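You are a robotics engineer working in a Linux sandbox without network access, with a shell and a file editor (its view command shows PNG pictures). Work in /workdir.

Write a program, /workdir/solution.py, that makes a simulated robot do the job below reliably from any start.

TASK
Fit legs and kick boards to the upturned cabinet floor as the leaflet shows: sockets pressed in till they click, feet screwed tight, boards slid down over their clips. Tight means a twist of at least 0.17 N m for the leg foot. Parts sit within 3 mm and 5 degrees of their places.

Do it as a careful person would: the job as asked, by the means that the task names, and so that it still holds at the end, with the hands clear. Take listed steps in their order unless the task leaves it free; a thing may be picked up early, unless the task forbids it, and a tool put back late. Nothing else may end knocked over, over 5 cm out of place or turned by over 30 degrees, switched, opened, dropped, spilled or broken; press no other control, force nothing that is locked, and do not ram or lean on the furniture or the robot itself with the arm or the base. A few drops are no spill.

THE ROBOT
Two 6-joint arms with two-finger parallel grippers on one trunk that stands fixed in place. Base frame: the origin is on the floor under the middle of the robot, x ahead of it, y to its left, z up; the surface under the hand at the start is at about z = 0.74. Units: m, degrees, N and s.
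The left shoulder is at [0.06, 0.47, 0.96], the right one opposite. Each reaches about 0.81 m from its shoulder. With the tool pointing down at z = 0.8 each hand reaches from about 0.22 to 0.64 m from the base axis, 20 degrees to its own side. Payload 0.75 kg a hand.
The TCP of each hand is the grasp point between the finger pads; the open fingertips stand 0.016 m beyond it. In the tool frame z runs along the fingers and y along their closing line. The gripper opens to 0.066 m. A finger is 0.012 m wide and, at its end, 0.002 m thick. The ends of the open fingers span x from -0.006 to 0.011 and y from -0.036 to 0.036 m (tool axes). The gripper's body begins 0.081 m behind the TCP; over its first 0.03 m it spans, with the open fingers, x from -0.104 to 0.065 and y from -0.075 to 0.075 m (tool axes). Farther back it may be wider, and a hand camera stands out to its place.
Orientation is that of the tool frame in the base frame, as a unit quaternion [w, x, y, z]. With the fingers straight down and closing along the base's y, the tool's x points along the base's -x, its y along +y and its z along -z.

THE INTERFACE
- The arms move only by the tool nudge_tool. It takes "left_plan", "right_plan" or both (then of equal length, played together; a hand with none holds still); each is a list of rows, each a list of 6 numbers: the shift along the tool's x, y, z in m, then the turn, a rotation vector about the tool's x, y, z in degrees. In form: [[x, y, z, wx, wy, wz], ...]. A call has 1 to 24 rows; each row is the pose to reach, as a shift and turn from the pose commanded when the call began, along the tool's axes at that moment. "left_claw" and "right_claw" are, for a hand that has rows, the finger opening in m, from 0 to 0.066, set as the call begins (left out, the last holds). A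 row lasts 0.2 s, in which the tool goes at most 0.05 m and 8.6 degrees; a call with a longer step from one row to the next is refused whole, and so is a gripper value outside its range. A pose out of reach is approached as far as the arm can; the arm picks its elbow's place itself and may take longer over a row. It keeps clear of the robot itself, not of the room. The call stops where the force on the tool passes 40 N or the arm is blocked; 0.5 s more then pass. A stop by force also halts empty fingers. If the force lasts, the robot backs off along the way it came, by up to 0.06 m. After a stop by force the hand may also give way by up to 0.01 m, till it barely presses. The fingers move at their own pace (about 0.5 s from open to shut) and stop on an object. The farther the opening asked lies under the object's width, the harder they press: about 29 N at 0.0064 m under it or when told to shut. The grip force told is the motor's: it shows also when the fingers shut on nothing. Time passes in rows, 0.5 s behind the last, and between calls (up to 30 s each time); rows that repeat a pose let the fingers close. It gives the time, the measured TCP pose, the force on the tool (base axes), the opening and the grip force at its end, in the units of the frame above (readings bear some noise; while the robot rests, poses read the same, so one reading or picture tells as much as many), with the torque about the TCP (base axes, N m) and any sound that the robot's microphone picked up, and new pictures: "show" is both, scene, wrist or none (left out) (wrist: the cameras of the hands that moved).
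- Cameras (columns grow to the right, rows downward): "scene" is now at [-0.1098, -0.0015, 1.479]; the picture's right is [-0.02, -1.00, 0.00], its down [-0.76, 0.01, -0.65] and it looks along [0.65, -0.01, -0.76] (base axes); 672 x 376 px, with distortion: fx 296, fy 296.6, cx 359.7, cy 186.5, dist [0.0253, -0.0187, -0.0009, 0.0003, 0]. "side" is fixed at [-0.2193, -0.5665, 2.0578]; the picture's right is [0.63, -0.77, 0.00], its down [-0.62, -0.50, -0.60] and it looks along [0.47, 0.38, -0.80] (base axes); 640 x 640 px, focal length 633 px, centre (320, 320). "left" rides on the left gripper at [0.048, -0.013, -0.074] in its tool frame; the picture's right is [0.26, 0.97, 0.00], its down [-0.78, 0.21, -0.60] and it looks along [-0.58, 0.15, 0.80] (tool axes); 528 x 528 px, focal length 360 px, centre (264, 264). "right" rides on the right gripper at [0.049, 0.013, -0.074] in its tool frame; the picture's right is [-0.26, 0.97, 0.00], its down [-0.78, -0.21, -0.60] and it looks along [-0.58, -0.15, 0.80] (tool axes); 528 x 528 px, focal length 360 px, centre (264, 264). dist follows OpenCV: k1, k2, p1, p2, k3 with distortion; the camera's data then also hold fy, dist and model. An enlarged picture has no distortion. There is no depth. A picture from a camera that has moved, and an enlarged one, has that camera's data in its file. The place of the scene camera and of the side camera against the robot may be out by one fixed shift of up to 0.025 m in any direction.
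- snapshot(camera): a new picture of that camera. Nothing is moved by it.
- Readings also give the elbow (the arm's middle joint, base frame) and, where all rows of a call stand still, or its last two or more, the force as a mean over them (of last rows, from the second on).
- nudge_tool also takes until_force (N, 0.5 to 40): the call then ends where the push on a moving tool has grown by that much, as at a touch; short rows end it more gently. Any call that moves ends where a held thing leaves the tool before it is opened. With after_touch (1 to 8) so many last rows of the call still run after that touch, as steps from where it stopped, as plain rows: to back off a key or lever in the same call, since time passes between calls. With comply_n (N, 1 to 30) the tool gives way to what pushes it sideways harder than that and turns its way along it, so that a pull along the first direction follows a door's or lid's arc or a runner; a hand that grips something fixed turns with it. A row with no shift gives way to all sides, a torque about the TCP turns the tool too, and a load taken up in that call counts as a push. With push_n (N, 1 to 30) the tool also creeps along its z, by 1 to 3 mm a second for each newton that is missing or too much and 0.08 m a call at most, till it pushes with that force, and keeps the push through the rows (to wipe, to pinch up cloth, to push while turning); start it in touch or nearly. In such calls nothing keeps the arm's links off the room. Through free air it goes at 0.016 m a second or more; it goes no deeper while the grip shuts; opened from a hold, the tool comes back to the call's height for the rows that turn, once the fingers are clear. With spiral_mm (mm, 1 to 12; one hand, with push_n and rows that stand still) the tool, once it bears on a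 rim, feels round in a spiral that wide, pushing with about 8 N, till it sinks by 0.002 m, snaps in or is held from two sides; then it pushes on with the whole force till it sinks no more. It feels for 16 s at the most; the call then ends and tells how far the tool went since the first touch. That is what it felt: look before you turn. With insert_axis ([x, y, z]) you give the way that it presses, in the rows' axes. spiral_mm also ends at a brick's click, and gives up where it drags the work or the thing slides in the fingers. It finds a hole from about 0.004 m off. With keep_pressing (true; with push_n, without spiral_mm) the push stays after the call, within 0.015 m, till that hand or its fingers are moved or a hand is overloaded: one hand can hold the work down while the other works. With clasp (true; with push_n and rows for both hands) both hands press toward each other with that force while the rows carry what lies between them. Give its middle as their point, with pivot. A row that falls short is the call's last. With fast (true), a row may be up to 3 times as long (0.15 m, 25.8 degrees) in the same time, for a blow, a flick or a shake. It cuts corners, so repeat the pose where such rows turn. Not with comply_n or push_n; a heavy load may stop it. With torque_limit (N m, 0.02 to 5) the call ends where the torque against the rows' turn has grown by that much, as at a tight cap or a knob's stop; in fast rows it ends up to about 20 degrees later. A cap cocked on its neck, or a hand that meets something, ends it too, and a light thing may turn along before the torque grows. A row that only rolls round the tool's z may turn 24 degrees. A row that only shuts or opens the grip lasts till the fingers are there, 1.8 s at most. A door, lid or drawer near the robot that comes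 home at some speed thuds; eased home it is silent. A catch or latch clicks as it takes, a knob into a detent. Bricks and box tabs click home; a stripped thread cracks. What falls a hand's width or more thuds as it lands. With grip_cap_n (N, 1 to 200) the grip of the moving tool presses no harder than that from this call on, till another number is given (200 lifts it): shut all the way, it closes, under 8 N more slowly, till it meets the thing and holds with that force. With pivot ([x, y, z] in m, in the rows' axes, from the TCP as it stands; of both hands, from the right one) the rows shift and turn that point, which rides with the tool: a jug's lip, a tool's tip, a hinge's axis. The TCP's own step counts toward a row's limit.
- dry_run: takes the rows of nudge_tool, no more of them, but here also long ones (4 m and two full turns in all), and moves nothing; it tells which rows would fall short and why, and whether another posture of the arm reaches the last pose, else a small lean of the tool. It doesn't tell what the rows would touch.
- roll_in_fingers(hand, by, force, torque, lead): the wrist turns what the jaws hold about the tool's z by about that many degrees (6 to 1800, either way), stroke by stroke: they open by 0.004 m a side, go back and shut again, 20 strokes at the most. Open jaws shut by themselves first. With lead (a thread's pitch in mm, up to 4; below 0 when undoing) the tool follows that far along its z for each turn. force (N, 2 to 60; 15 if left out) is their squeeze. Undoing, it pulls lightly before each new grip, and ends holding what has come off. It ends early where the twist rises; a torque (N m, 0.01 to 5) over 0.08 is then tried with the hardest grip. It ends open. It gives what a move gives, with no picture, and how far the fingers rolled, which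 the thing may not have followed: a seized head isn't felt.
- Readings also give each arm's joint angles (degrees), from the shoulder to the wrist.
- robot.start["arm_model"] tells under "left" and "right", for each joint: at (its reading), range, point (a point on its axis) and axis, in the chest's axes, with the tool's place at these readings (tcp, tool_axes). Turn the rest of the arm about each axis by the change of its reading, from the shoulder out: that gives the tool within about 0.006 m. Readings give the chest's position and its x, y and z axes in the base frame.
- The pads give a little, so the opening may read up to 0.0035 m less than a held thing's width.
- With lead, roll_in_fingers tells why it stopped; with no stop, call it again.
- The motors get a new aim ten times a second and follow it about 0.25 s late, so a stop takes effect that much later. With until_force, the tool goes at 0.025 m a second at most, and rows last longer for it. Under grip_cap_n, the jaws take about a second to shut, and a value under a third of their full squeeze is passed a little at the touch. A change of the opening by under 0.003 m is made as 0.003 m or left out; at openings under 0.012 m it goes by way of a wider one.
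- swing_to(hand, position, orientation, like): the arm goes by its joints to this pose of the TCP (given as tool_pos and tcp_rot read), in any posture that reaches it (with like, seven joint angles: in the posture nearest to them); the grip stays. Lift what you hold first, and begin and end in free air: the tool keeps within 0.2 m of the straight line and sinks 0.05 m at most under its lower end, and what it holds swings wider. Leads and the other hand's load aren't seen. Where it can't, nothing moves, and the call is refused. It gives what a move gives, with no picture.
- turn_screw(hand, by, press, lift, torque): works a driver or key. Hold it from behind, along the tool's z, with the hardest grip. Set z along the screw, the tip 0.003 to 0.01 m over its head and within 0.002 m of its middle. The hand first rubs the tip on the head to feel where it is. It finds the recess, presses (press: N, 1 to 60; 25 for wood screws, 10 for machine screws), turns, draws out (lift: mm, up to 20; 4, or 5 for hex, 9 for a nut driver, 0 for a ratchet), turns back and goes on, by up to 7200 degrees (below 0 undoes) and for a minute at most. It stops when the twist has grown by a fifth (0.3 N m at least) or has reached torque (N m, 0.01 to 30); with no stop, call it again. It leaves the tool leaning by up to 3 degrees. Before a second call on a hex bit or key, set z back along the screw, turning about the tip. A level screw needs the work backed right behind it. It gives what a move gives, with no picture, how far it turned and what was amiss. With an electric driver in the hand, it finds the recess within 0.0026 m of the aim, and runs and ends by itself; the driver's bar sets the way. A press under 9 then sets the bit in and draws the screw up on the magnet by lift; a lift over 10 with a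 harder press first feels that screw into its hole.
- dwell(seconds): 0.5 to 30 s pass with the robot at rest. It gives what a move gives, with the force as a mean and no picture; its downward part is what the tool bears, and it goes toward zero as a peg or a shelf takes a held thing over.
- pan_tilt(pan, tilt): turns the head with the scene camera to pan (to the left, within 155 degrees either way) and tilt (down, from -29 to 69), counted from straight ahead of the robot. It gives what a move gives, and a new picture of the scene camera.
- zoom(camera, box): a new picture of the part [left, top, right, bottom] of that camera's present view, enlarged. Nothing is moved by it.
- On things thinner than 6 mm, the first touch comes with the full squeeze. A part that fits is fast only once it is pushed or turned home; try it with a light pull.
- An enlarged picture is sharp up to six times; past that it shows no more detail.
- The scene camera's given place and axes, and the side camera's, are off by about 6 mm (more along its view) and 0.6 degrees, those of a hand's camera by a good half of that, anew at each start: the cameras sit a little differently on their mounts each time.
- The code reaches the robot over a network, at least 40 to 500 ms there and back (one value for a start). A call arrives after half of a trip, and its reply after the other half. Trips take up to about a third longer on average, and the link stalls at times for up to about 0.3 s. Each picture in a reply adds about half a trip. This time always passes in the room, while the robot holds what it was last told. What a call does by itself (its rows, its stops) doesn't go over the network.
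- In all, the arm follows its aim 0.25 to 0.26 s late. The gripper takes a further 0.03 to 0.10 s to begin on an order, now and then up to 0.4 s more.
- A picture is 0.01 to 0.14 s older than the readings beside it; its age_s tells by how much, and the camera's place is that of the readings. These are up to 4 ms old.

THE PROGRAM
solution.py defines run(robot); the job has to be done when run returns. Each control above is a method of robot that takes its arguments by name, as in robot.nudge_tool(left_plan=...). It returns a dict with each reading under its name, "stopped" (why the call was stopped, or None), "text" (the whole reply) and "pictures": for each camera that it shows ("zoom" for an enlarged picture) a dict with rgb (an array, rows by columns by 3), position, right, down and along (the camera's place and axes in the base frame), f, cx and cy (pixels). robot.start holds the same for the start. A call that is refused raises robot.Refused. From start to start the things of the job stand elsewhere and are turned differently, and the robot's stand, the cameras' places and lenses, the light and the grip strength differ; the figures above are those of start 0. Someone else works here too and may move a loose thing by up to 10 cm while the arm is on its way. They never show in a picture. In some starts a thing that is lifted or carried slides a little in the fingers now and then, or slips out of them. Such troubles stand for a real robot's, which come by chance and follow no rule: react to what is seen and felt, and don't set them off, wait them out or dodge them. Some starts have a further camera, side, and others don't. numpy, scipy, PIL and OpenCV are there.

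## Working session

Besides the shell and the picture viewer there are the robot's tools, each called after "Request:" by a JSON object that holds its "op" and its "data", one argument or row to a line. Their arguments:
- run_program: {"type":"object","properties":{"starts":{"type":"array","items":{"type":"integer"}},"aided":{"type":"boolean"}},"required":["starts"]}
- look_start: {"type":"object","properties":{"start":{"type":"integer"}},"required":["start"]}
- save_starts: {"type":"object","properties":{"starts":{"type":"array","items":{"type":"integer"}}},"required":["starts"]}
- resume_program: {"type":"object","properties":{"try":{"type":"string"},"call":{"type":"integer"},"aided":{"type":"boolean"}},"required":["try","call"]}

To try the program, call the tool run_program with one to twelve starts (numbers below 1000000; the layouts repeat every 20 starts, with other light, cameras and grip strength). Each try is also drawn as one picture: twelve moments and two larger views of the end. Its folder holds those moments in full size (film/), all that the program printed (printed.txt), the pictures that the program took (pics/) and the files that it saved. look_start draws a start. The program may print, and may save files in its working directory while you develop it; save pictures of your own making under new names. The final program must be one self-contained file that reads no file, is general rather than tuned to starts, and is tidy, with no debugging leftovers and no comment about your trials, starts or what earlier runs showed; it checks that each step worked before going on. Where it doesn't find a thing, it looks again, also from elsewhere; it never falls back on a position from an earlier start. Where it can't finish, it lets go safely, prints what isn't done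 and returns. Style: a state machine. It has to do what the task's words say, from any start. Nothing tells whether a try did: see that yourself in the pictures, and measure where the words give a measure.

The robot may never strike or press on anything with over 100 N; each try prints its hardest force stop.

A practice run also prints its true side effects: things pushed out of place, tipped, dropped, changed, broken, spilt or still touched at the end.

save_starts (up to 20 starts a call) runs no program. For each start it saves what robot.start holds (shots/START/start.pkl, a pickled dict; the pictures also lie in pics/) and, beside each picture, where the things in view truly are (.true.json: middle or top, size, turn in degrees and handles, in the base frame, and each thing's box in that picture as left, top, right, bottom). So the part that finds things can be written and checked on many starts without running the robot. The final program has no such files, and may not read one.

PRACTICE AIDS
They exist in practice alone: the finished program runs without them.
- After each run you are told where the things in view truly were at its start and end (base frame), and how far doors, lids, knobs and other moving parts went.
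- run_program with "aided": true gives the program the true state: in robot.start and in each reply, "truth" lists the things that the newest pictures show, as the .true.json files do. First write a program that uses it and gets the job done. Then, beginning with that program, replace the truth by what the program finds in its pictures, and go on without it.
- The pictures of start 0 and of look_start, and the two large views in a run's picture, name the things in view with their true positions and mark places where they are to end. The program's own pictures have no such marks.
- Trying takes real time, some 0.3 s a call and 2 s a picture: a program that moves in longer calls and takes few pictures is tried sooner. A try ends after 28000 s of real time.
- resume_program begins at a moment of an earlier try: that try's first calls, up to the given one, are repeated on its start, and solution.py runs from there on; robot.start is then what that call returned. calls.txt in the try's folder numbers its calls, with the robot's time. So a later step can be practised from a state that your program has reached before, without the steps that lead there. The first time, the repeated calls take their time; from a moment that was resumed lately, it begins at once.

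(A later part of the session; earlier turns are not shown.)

```bash
cd /workdir && cat src/p9_job.py; cat dev_rec.py
```

```text
# ---------------------------------------------------------------- the job

MOST_SETBACKS = 16
MOST_FETCHES = 70


class Job:
    """The state machine: each state is a method that gives the next one."""

    def __init__(self, robot):
        self.robot = robot
        self.hands = [Hand(robot, "left"), Hand(robot, "right")]
        self.head = self.world = self.pick = self.routes = self.doubted = None
        self.setbacks = self.fetches = self.searches = self.fumbles = 0
        self.urgency = {}

    def run(self, state):
        while state and self.setbacks < MOST_SETBACKS + 10:
            try:
                state = state()
            except (Trouble, self.robot.Refused, ValueError, LookupError) as trouble:
                print(f"Setback: {trouble}.")
                self.setbacks += 1
                state = self.recover
        self.report()

    def report(self):
        done = [thing.seat for thing in self.world.things if thing.fast and thing.misfit <= 1] if self.world else []
        left = collections.Counter(seat.kind.name for seat in SEATS if seat not in done)
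        print("Not done: " + ", ".join(f"{count} x {name}" for name, count in left.items()) if left else "All parts are fitted.")

    def clear_for(self, worker=None):
        """Park every hand but the one that is to work."""
        for hand in self.hands:
            if hand is not worker:
                hand.park()

    def urgent(self, thing):
        """Whether a loose part lies on the cabinet floor, or will be shut in by what is fitted before it."""
        world = self.world
        key = thing, thing.frame.tobytes(), world.open_seats()[0].kind
        if key not in self.urgency and world.panel.covers(thing.middle[None], 0.13)[0]:
            later, seat = world.foreseen(thing.kind)
            now, then = (Routes(one, self.hands, seat).ease(thing) for one in (world, later))
            self.urgency[key] = now < HOPELESS and (world.on_floor(thing) or then > max(now + 6, 12))
        return self.urgency.get(key, False)

    # States

    def calibrate(self):
        for hand in self.hands:
            hand.swing(hand.rest)
        self.head = Head(self.robot)
        self.world = World(calibrate(self.head, self.hands))
        for hand in self.hands:
            hand.world, hand.parked = self.world, True
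        return self.survey

    def survey(self):
        """Find what is missing with the head's camera."""
        self.clear_for()
        finder = Finder(self.head.overview(self.world.bench, 2, 3), self.world)
        finder.review()
        finder.complete()
        self.world.adopt()
        return self.search if any(map(self.world.missing, PARTS)) and self.searches < 6 else self.choose

    def search(self):
        """Look for what is still missing with the hands' cameras, from new places each time."""
        world = self.world
        self.searches += 1
        for (x, y), hand in itertools.product(((0, 0.08), (0.17, 0.1), (0.1, 0.33), (-0.1, 0.33), (0, 0.52)), self.hands):
            for joints in lookouts(hand, world.floor @ shift(x, y * hand.sign), 3)[self.searches % 3:][:1]:
                if any(map(world.missing, PARTS)):
                    self.clear_for(hand)
                    hand.travel(joints, OPEN)
                    Finder(hand.look(), world).add(PARTS, 0.5, lying=True)
        world.adopt()
        return self.choose

    def choose(self):
        """Settle what to do next, and with which hand."""
        world, seats = self.world, self.world.open_seats()
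        if self.doubted:
            return self.inspect
        if world.unfinished():
            return self.fasten
        if not seats or self.fetches >= MOST_FETCHES:
            return self.finish
        urgent = [thing for thing in world.loose(*PARTS) if self.urgent(thing)]
        for thing in (thing for thing in urgent if thing.kind is not seats[0].kind):
            later, seat = world.foreseen(thing.kind)
            self.routes = Routes(later, self.hands, seat)
            self.routes.add_detours([thing], use_floor=False)
            cost, self.pick = self.routes.best_detour(Routes(world, self.hands, seat).picks([thing], (0, *SKEWS)))
            if cost < HOPELESS:
                return self.fetch
        things = world.loose(seats[0].kind)
        for group, seat in itertools.product(([thing for thing in things if thing in urgent], things), seats):
            if group:
                self.routes = Routes(world, self.hands, seat)
                cost, self.pick = self.routes.best_pick(group)
                if cost < HOPELESS:
                    return self.fetch
        self.setbacks += 4
        world.things = [thing for thing in world.things if thing not in things]
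        world.phantoms += things
        raise Trouble(f"no {seats[0].kind.name} was found that a hand can fit")

    def fetch(self):
        pick, hand = self.pick, self.pick.arm
        self.fetches += 1
        self.clear_for(hand)
        if not hand.approach(pick):
            return self.choose
        hand.take(pick)
        hand.lift()
        hand.measure_load()
        return self.deliver

    def deliver(self):
        """Fit the load, unless it is not its turn or another grip would do much better."""
        hand, routes, thing = self.pick.arm, self.routes, self.pick.thing
        if routes.world is not self.world or routes.extra[self.pick.index] >= 1:
            return self.put_down
        grip = inverse(hand.hold)
        costs = routes.fitting_costs(hand, grip[None], np.array([hand.width]), [thing])[:, 0]
        if costs.min() > REGRIP + 1 and costs.min() > min(routes.set_down(hand, grip, hand.width, thing)[0], HOPELESS):
            return self.put_down
        self.doubted = routes.seat
        hand.fit(routes.seat, routes.twins[costs.argmin()])
        if thing.kind not in (SOCKETS, FEET):
            rise = hand.gauge(thing)
            if np.isnan(rise):
                return self.check
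            thing.fast = rise < 2 * MM
        self.doubted = None
        return self.check

    def put_down(self):
        """Stand the load on a free spot, or else where it came from."""
        hand = self.pick.arm
        self.fumbles += 1
        if self.fumbles > 3:
            hand.abandon()
        else:
            spot = self.routes.set_down(hand, inverse(hand.hold), hand.width, hand.load)[1]
            hand.set_down(hand.load.origin if spot is None else spot)
        return self.check

    def fasten(self):
        """Screw or push home the part that stands in its seat."""
        world = self.world
        thing = world.unfinished()[0]
        if thing.askew or thing.kind in BOARDS:
            self.routes = Routes(world, self.hands, thing.seat)
            self.pick = min(self.routes.picks([thing]), key=lambda pick: (pick.width, pick.cost))
            return self.adjust
        hand, how = (best_sweep if thing.kind is FEET else best_push)(world, self.hands, thing)
        self.clear_for(hand)
        self.doubted = thing.seat
        (hand.screw if thing.kind is FEET else hand.tamp)(thing, how)
        thing.frame, thing.fast, self.doubted = world.home(thing.seat), True, None
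        return self.check

    def adjust(self):
        """Move a fitted board or trim within its play."""
        hand, thing = self.pick.arm, self.pick.thing
        self.clear_for(hand)
        hand.reseat(self.pick)
        if hand.gauge(thing) > 2 * MM:
            raise Trouble(f"the {thing.kind.name} is not home")
        thing.fast = True
        return self.check

    def inspect(self):
        """Look closely at a seat where something went wrong: is a part in it, and if not, are its guides there?"""
        world, seat, self.doubted = self.world, self.doubted, None
        part = next((thing for thing in world.things if thing.seat is seat), Thing(seat.kind, world.berth(seat), seat))
        elsewhere = part not in world.things and self.pick.thing in world.loose(seat.kind) and not self.pick.thing.covers(part.middle[None])[0]
        for thing in [part] * (not elsewhere) + [guide for guide in world.guides(seat) if guide.kind in (POSTS, *BOARDS)]:
            hand, posture = best_lookout(world, self.hands, thing)
            self.clear_for(hand)
            hand.travel(posture, OPEN)
            rise = hand.gauge(thing, 0.3 if thing in world.things else 0.56)
            if np.isnan(rise):
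                world.things = [other for other in world.things if other is not thing]
            elif thing is part:
                world.things = [other for other in world.things if other is not part and (other.seat or other.kind is not part.kind)]
                world.things.append(part)
                part.fast = rise < 2 * MM and part.kind not in (SOCKETS, FEET)
                break
        return self.check

    def check(self):
        """See where the cabinet floor lies now, and whether the loose things are still in their places."""
        world, self.fumbles = self.world, 0
        self.clear_for()
        finder = Finder(self.head.overview(world.bench, 1, 2), world)
        finder.find_floor()
        for board in (board for board in world.all(*BOARDS) if board.seat):
            finder.judge(board)
        for trim in (trim for trim in world.all(TRIMS) if trim.fast):
            Finder(self.head.look(trim.corners, 0.02), world).judge(trim)
        changed = finder.review() or any(map(world.missing, PARTS))
        return self.finish if self.setbacks >= MOST_SETBACKS else self.survey if changed else self.choose

    def recover(self):
        """Get the working hand free, and remember the pose in which things went wrong."""
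        if not self.world:
            return self.calibrate if self.setbacks < 4 else None
        for hand in (hand for hand in self.hands if not hand.parked):
            self.world.failures.append((hand, hand.tool_at(hand.wanted)))
            hand.withdraw()
        if any(hand.load for hand in self.hands):
            return self.put_down
        return self.finish if self.setbacks >= MOST_SETBACKS else self.check

    def finish(self):
        self.clear_for()


def run(robot):
    job = Job(robot)
    job.run(job.calibrate)
import resource as _rs, pickle as _pk, time as _tm, traceback as _tb, base64 as _b64, sys as _sys, builtins as _bi
np.set_printoptions(precision=2, suppress=True, linewidth=170)
KINDS = {k.name: k for k in PARTS + (STRIPS, RACKS, PANELS, CARDS)}
SHAPES = {id(k.shape): k.name for k in KINDS.values()}
RESUME = None
R = None
class Recorder:
    def __init__(s, robot, first=0):
        global R; R = s
        s._r = robot; s.start = robot.start; s.Refused = robot.Refused; s.log = []; s.n = first; s.t0 = _tm.time(); s.out = open('o.txt', 'w'); s.hands = []; s.time = 0; s.spent = 0; s.fits = []; s.stroke = None
    def __getattr__(s, name):
        f = getattr(s._r, name)
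        def call(**k):
            t = _tm.time(); r = f(**k); s.n += 1; s.time = r.get('time_s', s.time); s.spent += _tm.time() - t
            s.log.append(dict(n=s.n, name=name, args=k, reply={a: b for a, b in r.items() if a not in ('pictures', 'text')}, aims=[h.aim for h in s.hands]))
            if r.get('heard') or r.get('stopped'): s.say('   !!', name, r.get('heard'), r.get('stopped'))
            return r
        return call
    def say(s, *a):
        _bi.print(f'[{s.n}]', *a, file=s.out, flush=True)
    def save(s, **more):
        _pk.dump(dict(log=s.log, **more), open('log.pkl', 'wb'))
def mmdeg(T): return pose_step(T) * np.repeat([1e3, 1 / DEG], 3)
def base_diff(a, b): return np.r_[(b[:3, 3] - a[:3, 3]) * 1e3, pose_step(b @ inverse(a))[3:] / DEG]
def extra(r): return [l for l in r['text'].split('\n') if not l.startswith(('left_', 'right_', 'chest', 'head', 'time', 'left joints', 'right joints'))]
def pack_things(things): return [(t.kind.name, t.frame, SEATS.index(t.seat) if t.seat else None, t.score, t.fast) for t in things]
def unpack_things(rows): return [Thing(KINDS[n], f, None if s is None else SEATS[s], *more[:2]) for n, f, s, *more in rows]
def pack(job):
    w = job.world
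    hands = [dict({k: v for k, v in h.__dict__.items() if k not in ('robot', 'world', 'load', 'lens')}, load=w.things.index(h.load) if h.load in w.things else None,
                  lens={k: v for k, v in h.lens.items() if k != 'rgb'}) for h in job.hands]
    v = job.head.whole
    return dict(n=R.n, hands=hands, things=pack_things(w.things), bench=w.bench, head=(job.head.correction, v.frame, v.focal, v.centre),
                seat=SEATS.index(job.routes.seat) if job.routes else None, counts=(job.setbacks, job.fetches, job.searches))
def unpack(d, robot):
    real = Hand.__init__; Hand.__init__ = lambda *a: None
    job = Job(robot); Hand.__init__ = real
    things = unpack_things(d['things']); w = job.world = World(things[0].frame); w.things += things[1:]; w.bench = d['bench']
    for h, s in zip(job.hands, d['hands']):
        h.parked = False; h.wanted = s['aim']
        h.__dict__.update(s); h.robot, h.world, h.load = robot, w, None if s['load'] is None else w.things[s['load']]
        if not h.load: h.hold, h.nose = np.eye(4), PAD
        h.lens = dict(h.lens, rgb=np.zeros((528, 528, 3), np.uint8))
    job.head = Head.__new__(Head); c, f, focal, centre = d['head']; job.head.robot, job.head.correction = robot, c
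    job.head.whole = View(dict(rgb=np.zeros((376, 672, 3), np.uint8), f=focal, cx=centre[0] + .5, cy=centre[1] + .5), f)
    job.routes = None if d['seat'] is None else Routes(w, job.hands, SEATS[d['seat']])
    job.setbacks, job.fetches, job.searches = d.get('counts', (0, 0, 0))
    return job
def pack_view(v):
    return dict(png=cv2.imencode('.png', v.rgb)[1], frame=v.frame, f=v.focal, cx=v.centre[0] + .5, cy=v.centre[1] + .5, **getattr(v, 'meta', {}))
def wrap(owner, name, before=None, after=None):
    real = getattr(owner, name, None)
    if real is None: return
    def call(*a, **k):
        if before: before(*a, **k)
        r = real(*a, **k)
        if after: after(r, *a, **k)
        return r
    setattr(owner, name, call)
def instrument():
    real_locate, real_fit, count = locate, fit_shape, itertools.count()
    R.pending = []
    def record(who, shape, start, r, free, view, others):
        R.pending.append(dict(who=who, kind=SHAPES[id(shape)], start=start, found=r[0], share=r[1], free=free, view=view, others=[(SHAPES[id(s)], f, m) for s, f, m in others]))
    def loc(shape, view, frames, shifts, free, others=(), *a, **k):
        r = real_locate(shape, view, frames, shifts, free, others, *a, **k)
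        record(_sys._getframe(1).f_code.co_name, shape, frames[len(frames) // 2], r, free, view, others); return r
    def fit(shape, frame, view, free=LEVEL, blurs=(1.5, 0.8, 0.5, 0.3), others=(), *a, **k):
        r = real_fit(shape, frame, view, free, blurs, others, *a, **k)
        if _sys._getframe(1).f_code.co_name == 'find_floor': R.floor_share = r[1]
        return r
    globals()['locate'], globals()['fit_shape'] = loc, fit
    def said(*a):
        if a and str(a[0]).startswith('Setback') and not isinstance(_sys.exc_info()[1], Trouble): R.say(_tb.format_exc())
        shares(); R.say('>>>', *a); _bi.print(*a) if not str(a[0]).startswith('Setback') else None
    globals()['print'] = said
    def shares(final=None):
        if not R.pending: return ''
        best = max(R.pending, key=lambda d: d['share'])
        if final is not None: best = min(R.pending, key=lambda d: np.abs(d['found'] - final).sum())
        R.pending = []
        _pk.dump(dict({k: v for k, v in best.items() if k != 'view'}, views=[pack_view(best['view'])]), open(f'f{R.n:04d}_{next(count)}.pkl', 'wb'))
        return f"{best['share']:.2f}"
    def meta(v, h, *a, **k): v.meta = dict(tool=h.tool, gap=h.opening)
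    wrap(Arm, 'look', after=meta)
    def keep_overview(v, *a, **k): _pk.dump(pack_view(v), open(f'ov{R.n:04d}.pkl', 'wb'))
    wrap(Head, 'overview', after=keep_overview)
    def state(job, *a, **k): _pk.dump(pack(job), open(f's{R.n:04d}.pkl', 'wb'))
    def chosen(r, job):
        p = job.pick; clock = f't={R.time:.0f} real={_tm.time() - R.t0:.0f}/{R.spent:.0f} mem={_rs.getrusage(0).ru_maxrss >> 10}'; R.save(last=pack(job))
        if r == job.fetch: R.say(f'== {p.thing.kind.name} #{SEATS.index(job.routes.seat)} {p.arm.side} at', (p.thing.middle * 1e3).round(), f'tilt {tilt_of(p.thing.frame @ p.approach):.0f} cost {p.cost:.1f}', clock)
        else: R.say('==', r.__name__, clock)
    def overdue(job):
        if _tm.time() - R.t0 > REAL_CAP and job.setbacks < MOST_SETBACKS: R.say('>>> OVERDUE'); job.fetches = MOST_FETCHES; job.doubted = None
    wrap(Job, 'choose', state, chosen); wrap(Job, 'deliver', state); wrap(Job, 'choose', overdue)
    def trouble(job):
        if job.routes and job.routes.kind is TRIMS or _tm.time() - R.t0 > REAL_CAP: job.setbacks += 3
    wrap(Job, 'recover', trouble)
    def seen0(h, t): R.was = t.frame
    wrap(Hand, 'sight', seen0, lambda r, h, t: R.say('  seen', base_diff(R.was, t.frame).round(1), shares(t.frame)))
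    def hold0(h, *a, **k): R.was = h.hold
    wrap(Hand, 'measure_load', hold0, lambda r, h, *a, **k: R.say('  in hand', base_diff(R.was, h.hold), f'gap {h.opening * 1e3:.1f}', shares(h.load.frame)))
    wrap(Hand, 'measure_guide', None, lambda r, h, g, m: R.say('  guide', g.kind.name, ((apply(r, m[None])[0] - m) * 1e3).round(1), (pose_step(r)[3:] / DEG).round(1), shares()))
    wrap(Hand, 'gauge', None, lambda r, h, t, *a: R.say(f'  gauge {t.kind.name} {r * 1e3:.1f}', shares()))
    wrap(Hand, 'turn_wheel', None, lambda r, h, tools, sq: R.say(f'  wheel n={len(tools)} sq={sq} twist {r:.2f}', (h.offset(tools[0]) * np.repeat([1e3, 1 / DEG], 3)).round(1)))
    wrap(Hand, 'screw', lambda h, f, sweep: R.say(f'  screw #{SEATS.index(f.seat)} {h.side} sweep {len(sweep) * SWEEP_STEP} tilt {tilt_of(sweep[0]):.0f}'))
    wrap(Hand, 'tamp', lambda h, t, tool: (setattr(R, 'entry', tool), R.say(f'  tamp #{SEATS.index(t.seat)} {h.side} tilt {tilt_of(tool):.0f}')))
    wrap(Hand, 'set_down', lambda h, f: (setattr(R, 'entry', None), R.say('  set down at', (f[:3, 3] * 1e3).round())))
    wrap(Hand, 'take', lambda *a: setattr(R, 'entry', None))
    def seat1(r, h, seat): e = R.entry = r[0]; t = e @ inverse(h.hold); R.say('  entry', base_diff(raised(h.world.floor @ seat.frame, seat.depth), e)[[0, 1, 2, 5]], f'tilt {tilt_of(t):.0f}', (h.solve(t) / DEG).round())
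    wrap(Hand, 'probe', lambda h, e, reach: setattr(R, 'entry', e)); wrap(Hand, 'thread_rails', lambda *a: setattr(R, 'entry', None), lambda e, *a: setattr(R, 'entry', e))
    wrap(Hand, 'survey_seat', after=seat1)
    def stroke0(h, tool, heights, way=-1, force=0.0, *a, **k): R.stroke = (R.entry if getattr(R, 'entry', None) is not None else tool, heights[-1], force if h.load or force else -1)
    wrap(Hand, 'stroke', stroke0)
    def sent(r, h, *a, **k):
        if R.stroke:
            tool, height, force = R.stroke
            R.say(f'    to {height * 1e3:.1f} F{force:.0f}:' if force >= 0 else '    free', (h.offset(tool) * np.repeat([1e3, 1 / DEG], 3)).round(1), h.force.round())
        R.stroke = None
    wrap(Arm, 'send', after=sent)
    wrap(Hand, 'park', lambda h: setattr(R, 'entry', None) if not h.parked else None)
    def rev0(f): R.was = list(f.world.things)
    wrap(Finder, 'review', rev0, lambda r, f: r and R.say('  GONE', [(t.kind.name, (t.middle[:2] * 1e3).round().tolist(), round(t.score, 2)) for t in R.was if t not in f.world.things]))
    wrap(Finder, 'complete', rev0, lambda r, f: R.say('  NEW', [(t.kind.name[:6], *(t.middle[:2] * 1e3).round().astype(int).tolist(), round(float(t.score), 2), 'up' if t.kind.upright(t.frame) else 'LYING') for t in f.world.things if t not in R.was and (len(R.was) > 1 or t.score < .5)], 'missing', [k.name for k in PARTS if f.world.missing(k)]))
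    def judged(r, f, t):
        seat = SEATS[16 + (*BOARDS, TRIMS).index(t.kind)]; m = pose(t.kind.shape.middle)
        R.say('  judge', t.kind.name, mmdeg(inverse(f.world.home(seat) @ m) @ t.frame @ m)[[0, 1, 2, 5]].round(1), f'seat {t.seat is not None} fast {t.fast} askew {t.askew}')
        if t.kind is TRIMS:
            _pk.dump(pack_view(f.view), open(f'z{R.n:04d}.pkl', 'wb'))
            if FORCE_SHIFT and not t.shifts: t.askew = True
    wrap(Finder, 'judge', None, judged)
    wrap(Hand, 'lower', lambda h, s, e: setattr(R, 'entry', e))
    wrap(Hand, 'settle', lambda h, g: (setattr(R, 'entry', g), R.say('  settle')))
    real_bore = by_bore
    def bore(frame, *a):
        r = real_bore(frame, *a)
        if r is not frame: R.say('  >>> FLIPPED')
        return r
    globals()['by_bore'] = bore
    wrap(Hand, 'touch_boards', lambda h, e: setattr(R, 'entry', leaning(e, 0, 0)), lambda r, h, e: R.say(f'  touch {(r - e)[2, 3] * 1e3:.1f}'))
    wrap(Hand, 'spread_boards', lambda h, e, p: setattr(R, 'entry', leaning(e, 0, 0)), lambda r, h, e, p: (R.say(f'  spread {p} {r}', (h.joints / DEG).round()), _pk.dump(pack_view(h.look()), open(f'h{R.n:04d}.pkl', 'wb'))))
    wrap(Hand, 'hook_trim', None, lambda r, h, e, p: R.say('  hooked', r is not None, (h.offset(e) * np.repeat([1e3, 1 / DEG], 3)).round(1), h.force.round()))
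    wrap(World, 'move_floor', lambda w, f: R.say('  floor', base_diff(w.floor, f)[[0, 1, 5]], f'{R.floor_share:.2f}'))
def begin(robot):
    d = _pk.loads(_b64.b64decode(RESUME)) if RESUME else None
    robot = Recorder(robot, d['n'] if d else 0); instrument()
    job = unpack(d, robot) if d else Job(robot); robot.hands = job.hands
    return robot, job
def resume_state(job):
    hand = next((h for h in job.hands if h.load), None)
    if not hand: return job.choose
    grip = inverse(hand.hold); r = job.routes
    k = np.abs(r.twins[:, None] @ r.grips - grip).sum((2, 3)).min(0).argmin()
    hand.load.origin = hand.load.frame
    job.pick = Pick(0, hand.load, hand, grip, grip, k, hand.width, hand.width + .01)
    return job.deliver
MOST_SETBACKS = 10
FORCE_SHIFT = True
REAL_CAP = 7200
def main(robot, job):
    job.run(resume_state(job) if RESUME else job.calibrate)
def run(robot):
    robot, job = begin(robot)
    try: main(robot, job)
    except Exception: robot.say(_tb.format_exc()); _bi.print(_tb.format_exc()[-300:])
    robot.say(f'END t={robot.time:.0f} real={_tm.time() - robot.t0:.0f}/{robot.spent:.0f}'); robot.save(last=pack(job) if job.world else None)
```

```bash
cd /workdir; cat tmp/t.py; cat det.py; cat par.sh; cat tmp/ed.py; ls runs/031_start45/ov* | head -3; cat src/p4_arm.py
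```

```text
import sys; sys.path.insert(0,'/workdir')
from show import *
ims=[]
T0={28:(666,-357,-148),35:(660,-562,-43),38:(808,-339,-120),45:(544,-188,82),43:(722,-606,-146),40:(659,-416,-128),24:(778,-355,-63),26:(611,-269,-148)}
for s,(x,y,a) in T0.items():
    run=f'031_start{s}'; ov=sorted(glob.glob(f'runs/{run}/ov*.pkl'))[0]; v=unview(pickle.load(open(ov,'rb')))
    job=unpack(pickle.load(open(sorted(glob.glob(f'runs/{run}/s0*.pkl'))[0],'rb')),None); W=job.world
    found=W.all(TRIMS); W.things=[t for t in W.things if t not in found]; F=Finder(v,W)
    best=None
    for q in range(4):
        t=Thing(TRIMS,level_pose(x*MM,y*MM,BENCH_Z,(a+90*q)*DEG)@shift(-3.3*MM,-3.3*MM)); t.frame=F.refine(t,6*MM,(-4,0,4)); r=F.rate(t)
        if best is None or t.score>best[0].score: best=t,r
    t,r=best; m=TRIMS.marks(t.frame); side=apply(t.frame,TRIMS.filling)
    print(s,'true score',round(t.score,2),np.round(r,2),'top b,w',np.median(F.sample(F.brightness,m)).round(2),np.median(F.sample(F.warmth,m)).round(2),'side',np.median(F.sample(F.brightness,side)).round(2),np.median(F.sample(F.warmth,side)).round(2),'found',[(f.middle*1e3).round() for f in found],[round(f.score,2) for f in found])
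    for p in [t.middle]+[f.middle for f in found if np.linalg.norm(f.middle-t.middle)>.02]:
        c=v.pixels(p[None])[0].astype(int); I=cv2.resize(np.pad(v.rgb,((60,60),(60,60),(0,0)))[c[1]:c[1]+120,c[0]:c[0]+120],None,fx=2,fy=2,interpolation=cv2.INTER_CUBIC); cv2.putText(I,str(s),(4,16),0,.5,(255,255,0),1); ims.append(I)
grid(ims,5,'tmp/s.jpg',1)
from dv import *
import sys,time
def mosaic(V,c):
    lens=dict(rgb=np.zeros((800,2300,3),np.uint8),f=1000.,cx=1150.,cy=430.); m=View(lens,c['whole'])
    K=lambda v:np.array([[v.focal,0,v.centre[0]],[0,v.focal,v.centre[1]],[0,0,1]])
    for v in V:
        if v.tag=='tile': cv2.warpPerspective(v.rgb,K(m)@m.frame[:3,:3].T@v.frame[:3,:3]@np.linalg.inv(K(v)),(2300,800),m.rgb,cv2.INTER_LINEAR,cv2.BORDER_TRANSPARENT)
    return m
def survey(s):
    V,c=L(s); m=mosaic(V,c); W=World(c['floor']); F=Finder(m,W); F.complete()
    return W,m,F
KINDS={k.name:k for k in PARTS+(STRIPS,RACKS,PANELS,CARDS)}
def world(s,c):
    T=pickle.load(open(f'/workdir/tmp/world{s}.pkl','rb')); W=World(c['floor']); W.things+=[Thing(KINDS[n],f) for n,f in T[1:]]; return W
if __name__=='__main__':
  for s in map(int,sys.argv[1:]):
    t0=time.time(); W,m,F=survey(s); T=truth(s); out=[]
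    for th in W.things[2:]:
        same=[true_pose(t)[1] for t in T if KIND[t['name']][0] is th.kind.shape]; e=''
        if same and th.kind is not FEET:
            d,a=min(((np.linalg.norm(apply(f,th.kind.shape.middle[None])[0]-th.middle)/MM,min(gap(f@w,th.frame)[1] for w in th.kind.twins)/DEG) for f in same))
            if d>11 or a>4: e=f'!!{d:.0f}mm{a:.0f}d'
        if e or th.score<.58 or th.frame[2,2]<.99: out.append(f'{th.kind.name[:2]}{th.score*100:.0f}{e}'+('' if th.frame[2,2]>.99 else 'L'))
    print(s,f'{time.time()-t0:.0f}s',' '.join(out),'MISSING',[k.name for k in PARTS+(STRIPS,RACKS) if W.missing(k)],flush=True)
    cv2.imwrite(f'tmp/det{s}.jpg',draw(m,[(t.kind.shape,t.frame) for t in W.things])[...,::-1])
    pickle.dump([(t.kind.name,t.frame) for t in W.things],open(f'tmp/world{s}.pkl','wb'))
#!/bin/bash
# par.sh script.py args... : runs the script on two halves of the args
export OMP_NUM_THREADS=1 OPENBLAS_NUM_THREADS=1
s=$1; shift; a=(); b=(); i=0
for x in "$@"; do if (( i % 2 )); then b+=($x); else a+=($x); fi; i=$((i+1)); done
python3 $s "${a[@]}" > tmp/o1 2>&1 & python3 $s "${b[@]}" > tmp/o2 2>&1; wait; cat tmp/o1 tmp/o2
def sub(path, old, new, count=1):
    s=open(path).read(); assert s.count(old)>=1, (path, old); assert count!=1 or s.count(old)==1,(path,old,s.count(old)); open(path,'w').write(s.replace(old,new))
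p1,p2,p3,p4,p5,p6,p7,p8,p9=[f'/workdir/src/{n}.py' for n in ('p1_base','p2_shapes','p3_vision','p4_arm','p5_calib','p6_things','p7_plan','p8_skills','p9_job')]
dev='/workdir/dev_rec.py'
runs/031_start45/ov0065.pkl
runs/031_start45/ov0098.pkl
runs/031_start45/ov0124.pkl


# ---------------------------------------------------------------- arms

UPPER_ARM = np.array([0.06, 0.0, 0.30])
FOREARM = 0.30
HAND_LENGTH = 0.1997
FLANGE = axis_turn(1, np.pi / 2)
JOINT_LOW = np.array([-170, -98, 19, -170, 7, -170]) * DEG
JOINT_HIGH = np.array([170, 69.3, 152, 170, 123, 170]) * DEG
SLACK = np.array([2, 2, 6, 2, 2, 2]) * DEG
OPEN = 0.066


def chain(shoulder, joints):
    """Tool poses, and each joint's point and axis, for joint angles (..., 6)."""
    joints = np.asarray(joints, float)
    links = (None, None, UPPER_ARM, np.array([FOREARM, 0, 0]), None, None)
    point = np.broadcast_to(shoulder, joints.shape[:-1] + (3,))
    frame, points, axes = np.eye(3), [], []
    for k, axis in enumerate((2, 1, 1, 0, 1, 0)):
        if links[k] is not None:
            point = point + frame @ links[k]
        frame = frame @ axis_turn(axis, joints[..., k] - (np.pi / 2 if k == 2 else 0))
        points.append(point)
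        axes.append(frame[..., axis])
    tool = np.zeros(joints.shape[:-1] + (4, 4))
    tool[..., :3, :3] = frame @ FLANGE
    tool[..., :3, 3] = point + HAND_LENGTH * frame[..., 0]
    tool[..., 3, 3] = 1
    return tool, np.stack(points, -2), np.stack(axes, -2)


def joints_for(shoulder, tool):
    """Elbow-up joint angles for tool poses (..., 4, 4); NaN where out of reach."""
    wrist = tool[..., :3, 3] - HAND_LENGTH * tool[..., :3, 2] - shoulder
    upper, crank = np.linalg.norm(UPPER_ARM), np.arctan2(UPPER_ARM[0], UPPER_ARM[2])
    cosine = ((wrist ** 2).sum(-1) - upper ** 2 - FOREARM ** 2) / (2 * upper * FOREARM)
    bend = np.arccos(np.where(abs(cosine) < 1, cosine, np.nan))
    waist = np.arctan2(wrist[..., 1], wrist[..., 0])
    lift = (np.arctan2(np.hypot(wrist[..., 0], wrist[..., 1]), wrist[..., 2]) - crank
            - np.arctan2(FOREARM * np.sin(bend), upper + FOREARM * cosine))
    forearm = axis_turn(2, waist) @ axis_turn(1, lift + bend + crank - np.pi / 2)
    rest = np.swapaxes(forearm, -1, -2) @ tool[..., :3, :3] @ FLANGE.T
    return np.stack([waist, lift, bend + crank,
                     np.arctan2(rest[..., 1, 0], -rest[..., 2, 0]),
                     np.arccos(np.clip(rest[..., 0, 0], -1, 1)),
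                     np.arctan2(rest[..., 0, 1], rest[..., 0, 2])], -1)


class Arm:
    """One arm: calibrated kinematics, and control that makes up for sag and friction."""

    STIFFNESS = np.array([200.0, 280.0, 235.0, 47.0, 125.0, 35.0])
    TOLERANCE = np.array([0.025, 0.03, 0.04, 0.07, 0.06, 0.12]) * DEG

    def __init__(self, robot, side):
        self.robot, self.side = robot, side
        self.sign = 1 if side == "left" else -1
        self.mirror = np.array([-self.sign, 1, 1, -self.sign, 1, -self.sign])
        start = robot.start
        self.shoulder = np.array(start["arm_model"][side]["point"][1]) + [0, 0, 0.96]
        self.offsets, self.base, self.heard = np.zeros(6), np.eye(4), ""
        self.read(start)
        self.given_mount = inverse(self.tool) @ camera_pose(start["pictures"][side])
        self.mount = self.given_mount
        self.lens = start["pictures"][side]
        self.aim = self.wanted = self.joints.copy()
        self.sense = np.zeros(6)
        self.rest = self.solve(shift(0.25, 0.55 * self.sign, 1.05) @ TOOL_DOWN)

    def read_tool(self, reply):
        return quaternion_pose(reply[self.side + "_tool_pos"], reply[self.side + "_tcp_rot"])

    def read(self, reply):
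        """Take in a reply, merging its rounded readings into fine joint angles."""
        rough = np.delete(reply[self.side + "_joint angles"], 2) * DEG * self.mirror
        tool, points, axes = chain(self.shoulder, rough)
        told = self.read_tool(reply)
        elbow_rate = np.cross(axes, points[2] - points).T * [1, 1, 0, 0, 0, 0]
        rates = np.r_[np.cross(axes, tool[:3, 3] - points).T, elbow_rate, axes.T, np.eye(6)]
        errors = np.r_[told[:3, 3] - tool[:3, 3], reply[self.side + "_elbow"] - points[2],
                       pose_step(told @ inverse(tool))[3:], np.zeros(6)]
        weights = np.repeat([7.0, 3.5, 1.0, 1.0, 1.0], 3)
        self.joints = rough + np.linalg.lstsq(rates * weights[:, None], errors * weights)[0]
        self.force = np.array(reply[self.side + "_ft_force"])
        self.moment = np.array(reply[self.side + "_moment"])
        self.opening = reply[self.side + "_finger_gap"]
        self.heard += reply.get("heard", "")

    def tool_at(self, joints):
        return self.base @ chain(self.shoulder, joints + self.offsets)[0]

    @property
    def tool(self):
        return self.tool_at(self.joints)

    def look(self, points=None, margin=10 * MM):
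        """A picture from the hand's camera, whole or enlarged about these points."""
        if points is None:
            picture = self.robot.snapshot(camera=self.side)["pictures"][self.side]
        else:
            box = self.view_from(self.tool, self.opening).box(points, margin)
            picture = self.robot.zoom(camera=self.side, box=box)["pictures"]["zoom"]
        joints = joints_for(self.shoulder, camera_pose(picture) @ inverse(self.given_mount))
        if abs(joints - self.joints).max() < 3 * DEG:
            self.joints = joints
        return self.view_from(self.tool, self.opening, picture)

    def view_from(self, tool, opening, picture=None):
        """The camera's view past the fingers; a narrow gap between them is kept open to their very faces."""
        view = View(picture or self.lens, tool @ self.mount)
        view.screens = [(fingers(round(max(opening, 0.02), 3)), tool, 2.5 * MM)]
        return view

    def solve(self, tool, slack=0.0):
        """Joint readings that put the tool truly at these poses; NaN where none do."""
        joints = joints_for(self.shoulder, inverse(self.base) @ tool) - self.offsets
        within = ((joints > JOINT_LOW - slack) & (joints < JOINT_HIGH + slack)).all(-1, keepdims=True)
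        return np.where(within, joints, np.nan)

    def gravity(self, joints):
        tool, points, axes = chain(self.shoulder, joints)
        masses = ((0.8, 0.3 * points[1] + 0.7 * points[2], 2), (0.7, (points[2] + points[3]) / 2, 3),
                  (0.9, points[3] + tool[:3, :3] @ [-0.015, 0, 0.09], 6))
        torque = np.zeros(6)
        for mass, centre, count in masses:
            torque[:count] += (np.cross(centre - points, -9.81 * mass * UP) * axes).sum(1)[:count]
        return torque

    def edges(self, joints):
        """How far the aim must lead each joint to move it backward, and forward."""
        torque = self.gravity(joints)
        sag = -np.array([0, 0.16, 0.14, 0.65, 0.55, 0]) * torque
        friction = np.array([0.24, 0.14, 0.5, 0.18, 0.2, 0.3]) + [0, 0.08, 0, 0, 0, 0] * abs(torque)
        return np.array([sag - friction, sag + friction]) * DEG

    def lead(self, joints, sense):
        back, forth = self.edges(joints)
        return (back + forth) / 2 + sense * (forth - back) / 2

    def yield_to(self, joints, force, point, moment=(0, 0, 0)):
        """The extra aim that makes the hand exert this force at a point, and this moment."""
        _, points, axes = chain(self.shoulder, joints + self.offsets)
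        return (np.cross(axes, point - points) @ force + axes @ moment) / self.STIFFNESS

    def swing(self, joints):
        """Go to these joints by the robot's own planner, which also resets the aim."""
        aim = joints + self.lead(joints, 0)
        tool = chain(self.shoulder, aim)[0]
        reply = self.robot.swing_to(
            hand=self.side, position=tool[:3, 3].tolist(),
            orientation=np.roll(Rotation.from_matrix(tool[:3, :3]).as_quat(), 1).tolist(),
            like=np.insert(aim * self.mirror / DEG, 2, 0).tolist())
        self.aim, self.sense = aim, np.zeros(6)
        self.read(reply)

    def rows_to(self, aims, pace):
        """Split a path of joint aims into steps that a row can take."""
        rows, last = [], self.aim
        for aim in aims:
            for count in itertools.count(1):
                between = np.linspace(last, aim, count + 1)
                tools = chain(self.shoulder, between)[0]
                steps = pose_step(inverse(tools[:-1]) @ tools[1:])
                if np.linalg.norm(steps.reshape(-1, 2, 3) / [[0.046], [7.4 * DEG]], axis=2).max() < pace:
                    break
            rows += list(between[1:])
            last = aim
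        return np.array(rows)

    def send(self, aims, claw=None, **options):
        """Play joint aims as rows of the tool's motion."""
        rows, self.wanted = self.rows_to(aims, 3 if options.get("fast") else 1), aims[-1]
        if claw is not None:
            options[self.side + "_claw"] = float(np.clip(claw, 0, OPEN))
        while len(rows):
            steps = pose_step(inverse(chain(self.shoulder, self.aim)[0]) @ chain(self.shoulder, rows[:24])[0])
            steps[:, 3:] /= DEG
            count = np.argmax(np.r_[np.linalg.norm(steps[:, 3:], axis=1) > 100, True])
            reply = self.robot.nudge_tool(**{self.side + "_plan": steps[:count].tolist()}, **options)
            self.aim, rows = rows[count - 1], rows[count:]
            self.read(reply)
            if reply["stopped"] or "out of reach" in reply["text"] and abs(self.aim - self.joints).max() > 4 * DEG:
                self.aim = self.joints
                raise Trouble(f"the {self.side} arm was {reply['stopped'] or 'kept from its aim'}")

    def follow(self, path, claw=None, extra=0.0):
        """Run along a path of joint readings, leading each joint the way it moves."""
        aims, last = [], self.joints
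        for joints in path:
            moving = abs(joints - last) > self.TOLERANCE
            self.sense = np.where(moving, np.sign(joints - last), self.sense)
            last = np.where(moving, joints, last)
            aims.append(joints + self.lead(joints, self.sense) + extra)
        self.send(aims, claw)
```

```bash
cd /workdir && cat src/p5_calib.py; cat tmp/trimonly.py; cat plan.py
```

```text
# ---------------------------------------------------------------- calibration

class Head:
    """The scene camera, set to look over the bench."""

    def __init__(self, robot):
        self.robot = robot
        picture = robot.pan_tilt(pan=0, tilt=52)["pictures"]["scene"]
        self.correction = np.eye(4)
        self.whole = View(picture, camera_pose(picture))

    def look(self, points, margin=0.0):
        """An enlarged picture that takes in these points."""
        picture = self.robot.zoom(camera="scene", box=self.whole.box(points, margin))["pictures"]["zoom"]
        return View(picture, self.correction @ camera_pose(picture))

    def overview(self, bench, rows, columns):
        """One picture of the bench, put together from enlarged ones."""
        (near, right), (far, left) = bench
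        pixels = self.whole.pixels(np.array([[x, y, z] for x in (near, far - 0.06) for y in (right + 0.04, left - 0.04)
                                             for z in (BENCH_Z, BENCH_Z + 0.06)]))
        low, high = np.maximum(pixels.min(0), 0), np.minimum(pixels.max(0), self.whole.size)
        tile = (high - low) / [columns, rows]
        scale = min(1 / ((tile + 6) / self.whole.size).max(), 3.4)
        centre = (self.whole.centre - low) * scale
        whole = View({"rgb": np.zeros((*((high - low) * scale).astype(int)[::-1], 3), np.uint8),
                      "f": self.whole.focal * scale, "cx": centre[0], "cy": centre[1]}, self.whole.frame)
        for column, row in itertools.product(range(columns), range(rows)):
            corners = low + tile * [[column, row], [column + 1, row + 1]] + [[-3], [3]]
            view = self.look(self.whole.on_level(corners, BENCH_Z))
            cv2.warpPerspective(view.rgb, whole.matrix @ np.linalg.inv(view.matrix), whole.size.tolist(), whole.rgb,
                                cv2.INTER_LINEAR, cv2.BORDER_TRANSPARENT)
        return whole

    def settle(self, given, true):
        self.correction = true @ inverse(given) @ self.correction
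        self.whole.frame = true @ inverse(given) @ self.whole.frame


def level_pose(x, y, z, angle):
    return pose((x, y, z), axis_turn(2, angle))


def sight_floor(head):
    """The head camera's pose as given, and its pose in the floor's frame."""
    for x, y in itertools.product((0.48, 0.58, 0.40), (-0.05, -0.2, 0.1)):
        view = head.look([x, y, FLOOR_Z] + CORNERS * [0.2, 0.3, 0])
        camera = find_holes(view, least=9)
        if camera is not None:
            closer = head.look(apply(view.frame @ inverse(camera), HOLES * 1.35))
            better = find_holes(closer, least=9)
            return view.frame, camera if better is None else better
    raise Trouble("the cabinet floor was not found")


def lookouts(arm, floor, count):
    """Well spread postures in which the hand's camera sees a floor's holes from on high."""
    random = np.random.default_rng(0)
    draws = random.uniform((-150, -60, -25, 0.22, -0.1, -0.15), (50, 28, 25, 0.42, 0.45, 0.15), (6000, 6))
    tools = np.tile(np.eye(4), (len(draws), 1, 1))
    tools[:, :3, :3] = Rotation.from_euler("ZYX", draws[:, :3] * [arm.sign, 1, 1], degrees=True).as_matrix()
    tools = tools @ TOOL_DOWN
    sight = arm.mount[:3, 3] + draws[:, 3:4] * unit(np.c_[draws[:, 5], -draws[:, 4], np.ones(len(draws))] @ arm.mount[:3, :3].T)
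    tools[:, :3, 3] = floor[:3, 3] - (tools[:, :3, :3] @ sight[..., None])[..., 0]
    joints = arm.solve(tools)
    usable = (joints[:, 2] > 36 * DEG) & (tools[:, 2, 3] > 0.92) & (abs(tools[:, 0, 3] - 0.42) < 0.2)
    usable &= unit((tools @ arm.mount)[:, :3, 3] - floor[:3, 3])[:, 2] > 0.62
    holes = apply(floor, HOLES * 1.15)
    shown = np.array([arm.view_from(tool, OPEN).clear(holes).sum() for tool in tools[usable]])
    if len(shown) < 3 * count:
        return []
    joints = joints[usable][shown >= min(14, np.sort(shown)[-3 * count])]
    chosen, scale = [joints[0]], joints.std(0)
    while len(chosen) < count:
        spread = np.linalg.norm((joints[:, None] - chosen) / scale, axis=-1).min(1)
        chosen.append(joints[spread.argmax()])
    return sorted(chosen, key=lambda one: one[5])


def fit_calibration(arms, sights, rough):
    """Set each arm's joint offsets, base and camera mount; give the floor's pose."""
    def adopt(values):
        for arm, own in zip(arms, values[3:].reshape(-1, 17)):
            arm.offsets, arm.mount = own[:6], arm.given_mount @ step_pose(own[6:12])
            arm.base = pose(arm.shoulder) @ step_pose(np.r_[own[12:], 0]) @ pose(-arm.shoulder)
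        return level_pose(values[0], values[1], FLOOR_Z, values[2])

    def misfits(values):
        floor = adopt(values)
        out = [0.3 * (values[:2] - rough[:2, 3]) / 0.03]
        for arm, own in zip(arms, values[3:].reshape(-1, 17)):
            out.append(0.3 * own / np.repeat([0.05, 0.003, 0.006, 0.003, 0.0015, 0.003], [6, 3, 3, 2, 1, 2]))
            if sights[arm.side]:
                joints, cameras = map(np.array, zip(*sights[arm.side]))
                steps = pose_step(inverse(floor @ cameras) @ arm.tool_at(joints) @ arm.mount)
                out.append((steps / np.repeat([MM, DEG / 3], 3)).ravel())
        return np.concatenate(out)

    start = np.r_[rough[:2, 3], heading(rough), np.zeros(17 * len(arms))]
    return adopt(least_squares(misfits, start, x_scale=0.01, loss="soft_l1").x)


def calibrate(head, arms, count=12):
    """Calibrate both arms and the head on the floor's holes; give the floor's pose."""
    given, camera = sight_floor(head)
    floor, sights = given @ inverse(camera), {arm.side: [] for arm in arms}
    for arm in arms:
        unread = []
        for joints in lookouts(arm, floor, count):
            arm.follow([joints] * 3, claw=OPEN)
            view = arm.look()
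            unread.append((arm.joints, view))
            for joints, view in unread[::-1]:
                view.frame = arm.tool_at(joints) @ arm.mount
                seen = find_holes(view, least=10)
                if seen is not None:
                    sights[arm.side].append((joints, seen))
                    unread = [one for one in unread if one[1] is not view]
                    floor = fit_calibration(arms, sights, floor)
        arm.follow([arm.rest])
        if len(sights[arm.side]) < 5:
            raise Trouble(f"the {arm.side} hand's camera did not make out the floor's holes")
    if gap(inverse(camera), inverse(sight_floor(head)[1]))[0] > 4 * MM:
        raise Trouble("the cabinet floor was moved while the arms were measured")
    head.settle(given, floor @ camera)
    return floor
import sys; sys.path.insert(0,'/workdir')
from plan import *
def late(s):
    j=make(s); W=j.world
    W.things=[t for t in W.things if t.kind not in PARTS or t.kind is TRIMS]
    for seat in SEATS[:-1]:
        t=Thing(seat.kind,W.home(seat),seat); t.fast=True; t.shifts=1; W.things.append(t)
    return j
if __name__=='__main__':
  wrap(Hand,'touch_boards',None,lambda r,h,e:print_('touch',((r-e)[2,3]*1e3).round(1)))
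  wrap(Hand,'spread_boards',None,lambda r,h,e,p:print_('spread',r,(h.offset(leaning(e,0,0))*np.repeat([1e3,1/DEG],3)).round(1)))
  wrap(Hand,'hook_trim',None,lambda r,h,e,p:print_('hooked',r is not None,(h.offset(e)*np.repeat([1e3,1/DEG],3)).round(1)))
  import builtins; print_=builtins.print
  for s in map(int,sys.argv[1:]):
    LOG.clear(); j=late(s); j.setbacks=6; j.run(j.choose); print_(s,' '.join(LOG))
"""offline kinematic run of the whole Job with perfect perception"""
from det import *
import lib, traceback
class Fake:
    start=pickle.load(open('/workdir/shots/0/start.pkl','rb'))
    class Refused(Exception): pass
LOG=[]
class FakeHand(Hand):
    pad=0; rows=0; calls=0; rise=0
    def send(s,aims,claw=None,**k):
        rows=s.rows_to(aims,3 if k.get('fast') else 1); FakeHand.rows+=len(rows); FakeHand.calls+=1+len(rows)//24
        s.aim=aims[-1]; q=s.aim-s.lead(s.aim,s.sense); s.joints=s.aim-s.lead(q,s.sense)
        if claw is not None: s.opening=max(min(claw,OPEN),s.pad)
    def follow(s,path,claw=None,extra=0.):
        if len(path)>8 and s.travelling:
            c=np.array([s.joints,*path]); p=np.linspace(c[:-1],c[1:],6).reshape(-1,6); r=s.room(p).min()
            if r<2*MM: LOG.append(f'[room {r*1e3:.0f}]')
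        Hand.follow(s,path,claw,extra)
    travelling=False
    def travel(s,*a):
        s.travelling=True
        try: Hand.travel(s,*a)
        finally: s.travelling=False
    def swing(s,j): s.aim=j+s.lead(j,0); s.joints=j; s.sense=np.zeros(6)
    def sight(s,t): pass
    def take(s,p):
        s.pad=p.width-.6*MM; Hand.take(s,p); s.pad=0
    def measure_load(s): s.load.frame=s.tool@s.hold
    def reseat(s,p): LOG.append(f'reseat-{p.thing.kind.name[:2]}{p.arm.side[0]}{tilt_of(p.thing.frame@p.approach):.0f}c{p.cost:.1f}w{p.width*1e3:.0f}o{p.opening*1e3:.0f}'); Hand.reseat(s,p)
    def check_load(s): pass
    def measure_guide(s,g,m): return np.eye(4)
    def clicked(s): return True
    def yield_to(s,*a,**k): return 0
    def set_down(s,f): LOG.append('down'); Hand.set_down(s,f)
    def gauge(s,t,*a):
        h=s.world.home(t.seat)
        if t.kind is FEET: t.frame=raised(h,max(t.frame[2,3]-h[2,3]-s.rise,0)); s.rise=0
        elif s.tamped: t.frame=h
        s.tamped=False
        return t.frame[2,3]-h[2,3]
    tamped=False
    def tamp(s,t,tool): LOG.append(f'tamp{s.side[0]}{tilt_of(tool):.0f}'); s.tamped=True; Hand.tamp(s,t,tool)
    def turn_wheel(s,tools,sq):
        Hand.turn_wheel(s,tools,sq); s.rise+=len(tools)*5/360*PITCH; return .4 if sq>10 else .1
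    def screw(s,f,sw): LOG.append(f'sw{s.side[0]}{len(sw)*5}/{tilt_of(sw[0]):.0f}'); Hand.screw(s,f,sw)
class FakeJob(Job):
    def check(s):
        s.fumbles=0
        for b in s.world.all(*BOARDS,TRIMS):
            if b.seat and b.fast and not b.shifts: b.askew=True
        s.clear_for(); return s.choose if s.setbacks<8 else None
    def survey(s): return None
    def fetch(s):
        p=s.pick; n=SEATS.index(s.routes.seat)
        if p.cost>4 or n>15 or s.routes.world is not s.world: LOG.append(f'{p.thing.kind.name[:2]}{n}{p.arm.side[0]}{tilt_of(p.thing.frame@p.approach):.0f}c{p.cost:.0f}')
        else: LOG.append(p.arm.side[0])
        return Job.fetch(s)
def said(*a):
    LOG.append('<<'+str(a[0])+'>>')
    if sys.exc_info()[1] is not None and not isinstance(sys.exc_info()[1],Trouble): LOG.append(traceback.format_exc())
lib.print=said; lib.by_bore=lambda f,*a:f
def make(s):
    V,c=L(s); W=world(s,c); j=FakeJob(Fake); j.hands=[FakeHand(Fake,d['side']) for d in c['arms']]; j.world=W
    for h,d in zip(j.hands,c['arms']): h.__dict__.update(d); h.world=W; h.swing(h.rest); h.parked=True
    return j
if __name__=='__main__':
    for s in map(int,sys.argv[1:]):
        LOG.clear(); FakeHand.rows=FakeHand.calls=0; t0=time.time(); j=make(s); j.run(j.choose)
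        import resource; print(s,f'{time.time()-t0:.0f}s mem={resource.getrusage(0).ru_maxrss>>10} n={j.fetches} rows={FakeHand.rows} calls={FakeHand.calls}',' '.join(LOG),flush=True)
```

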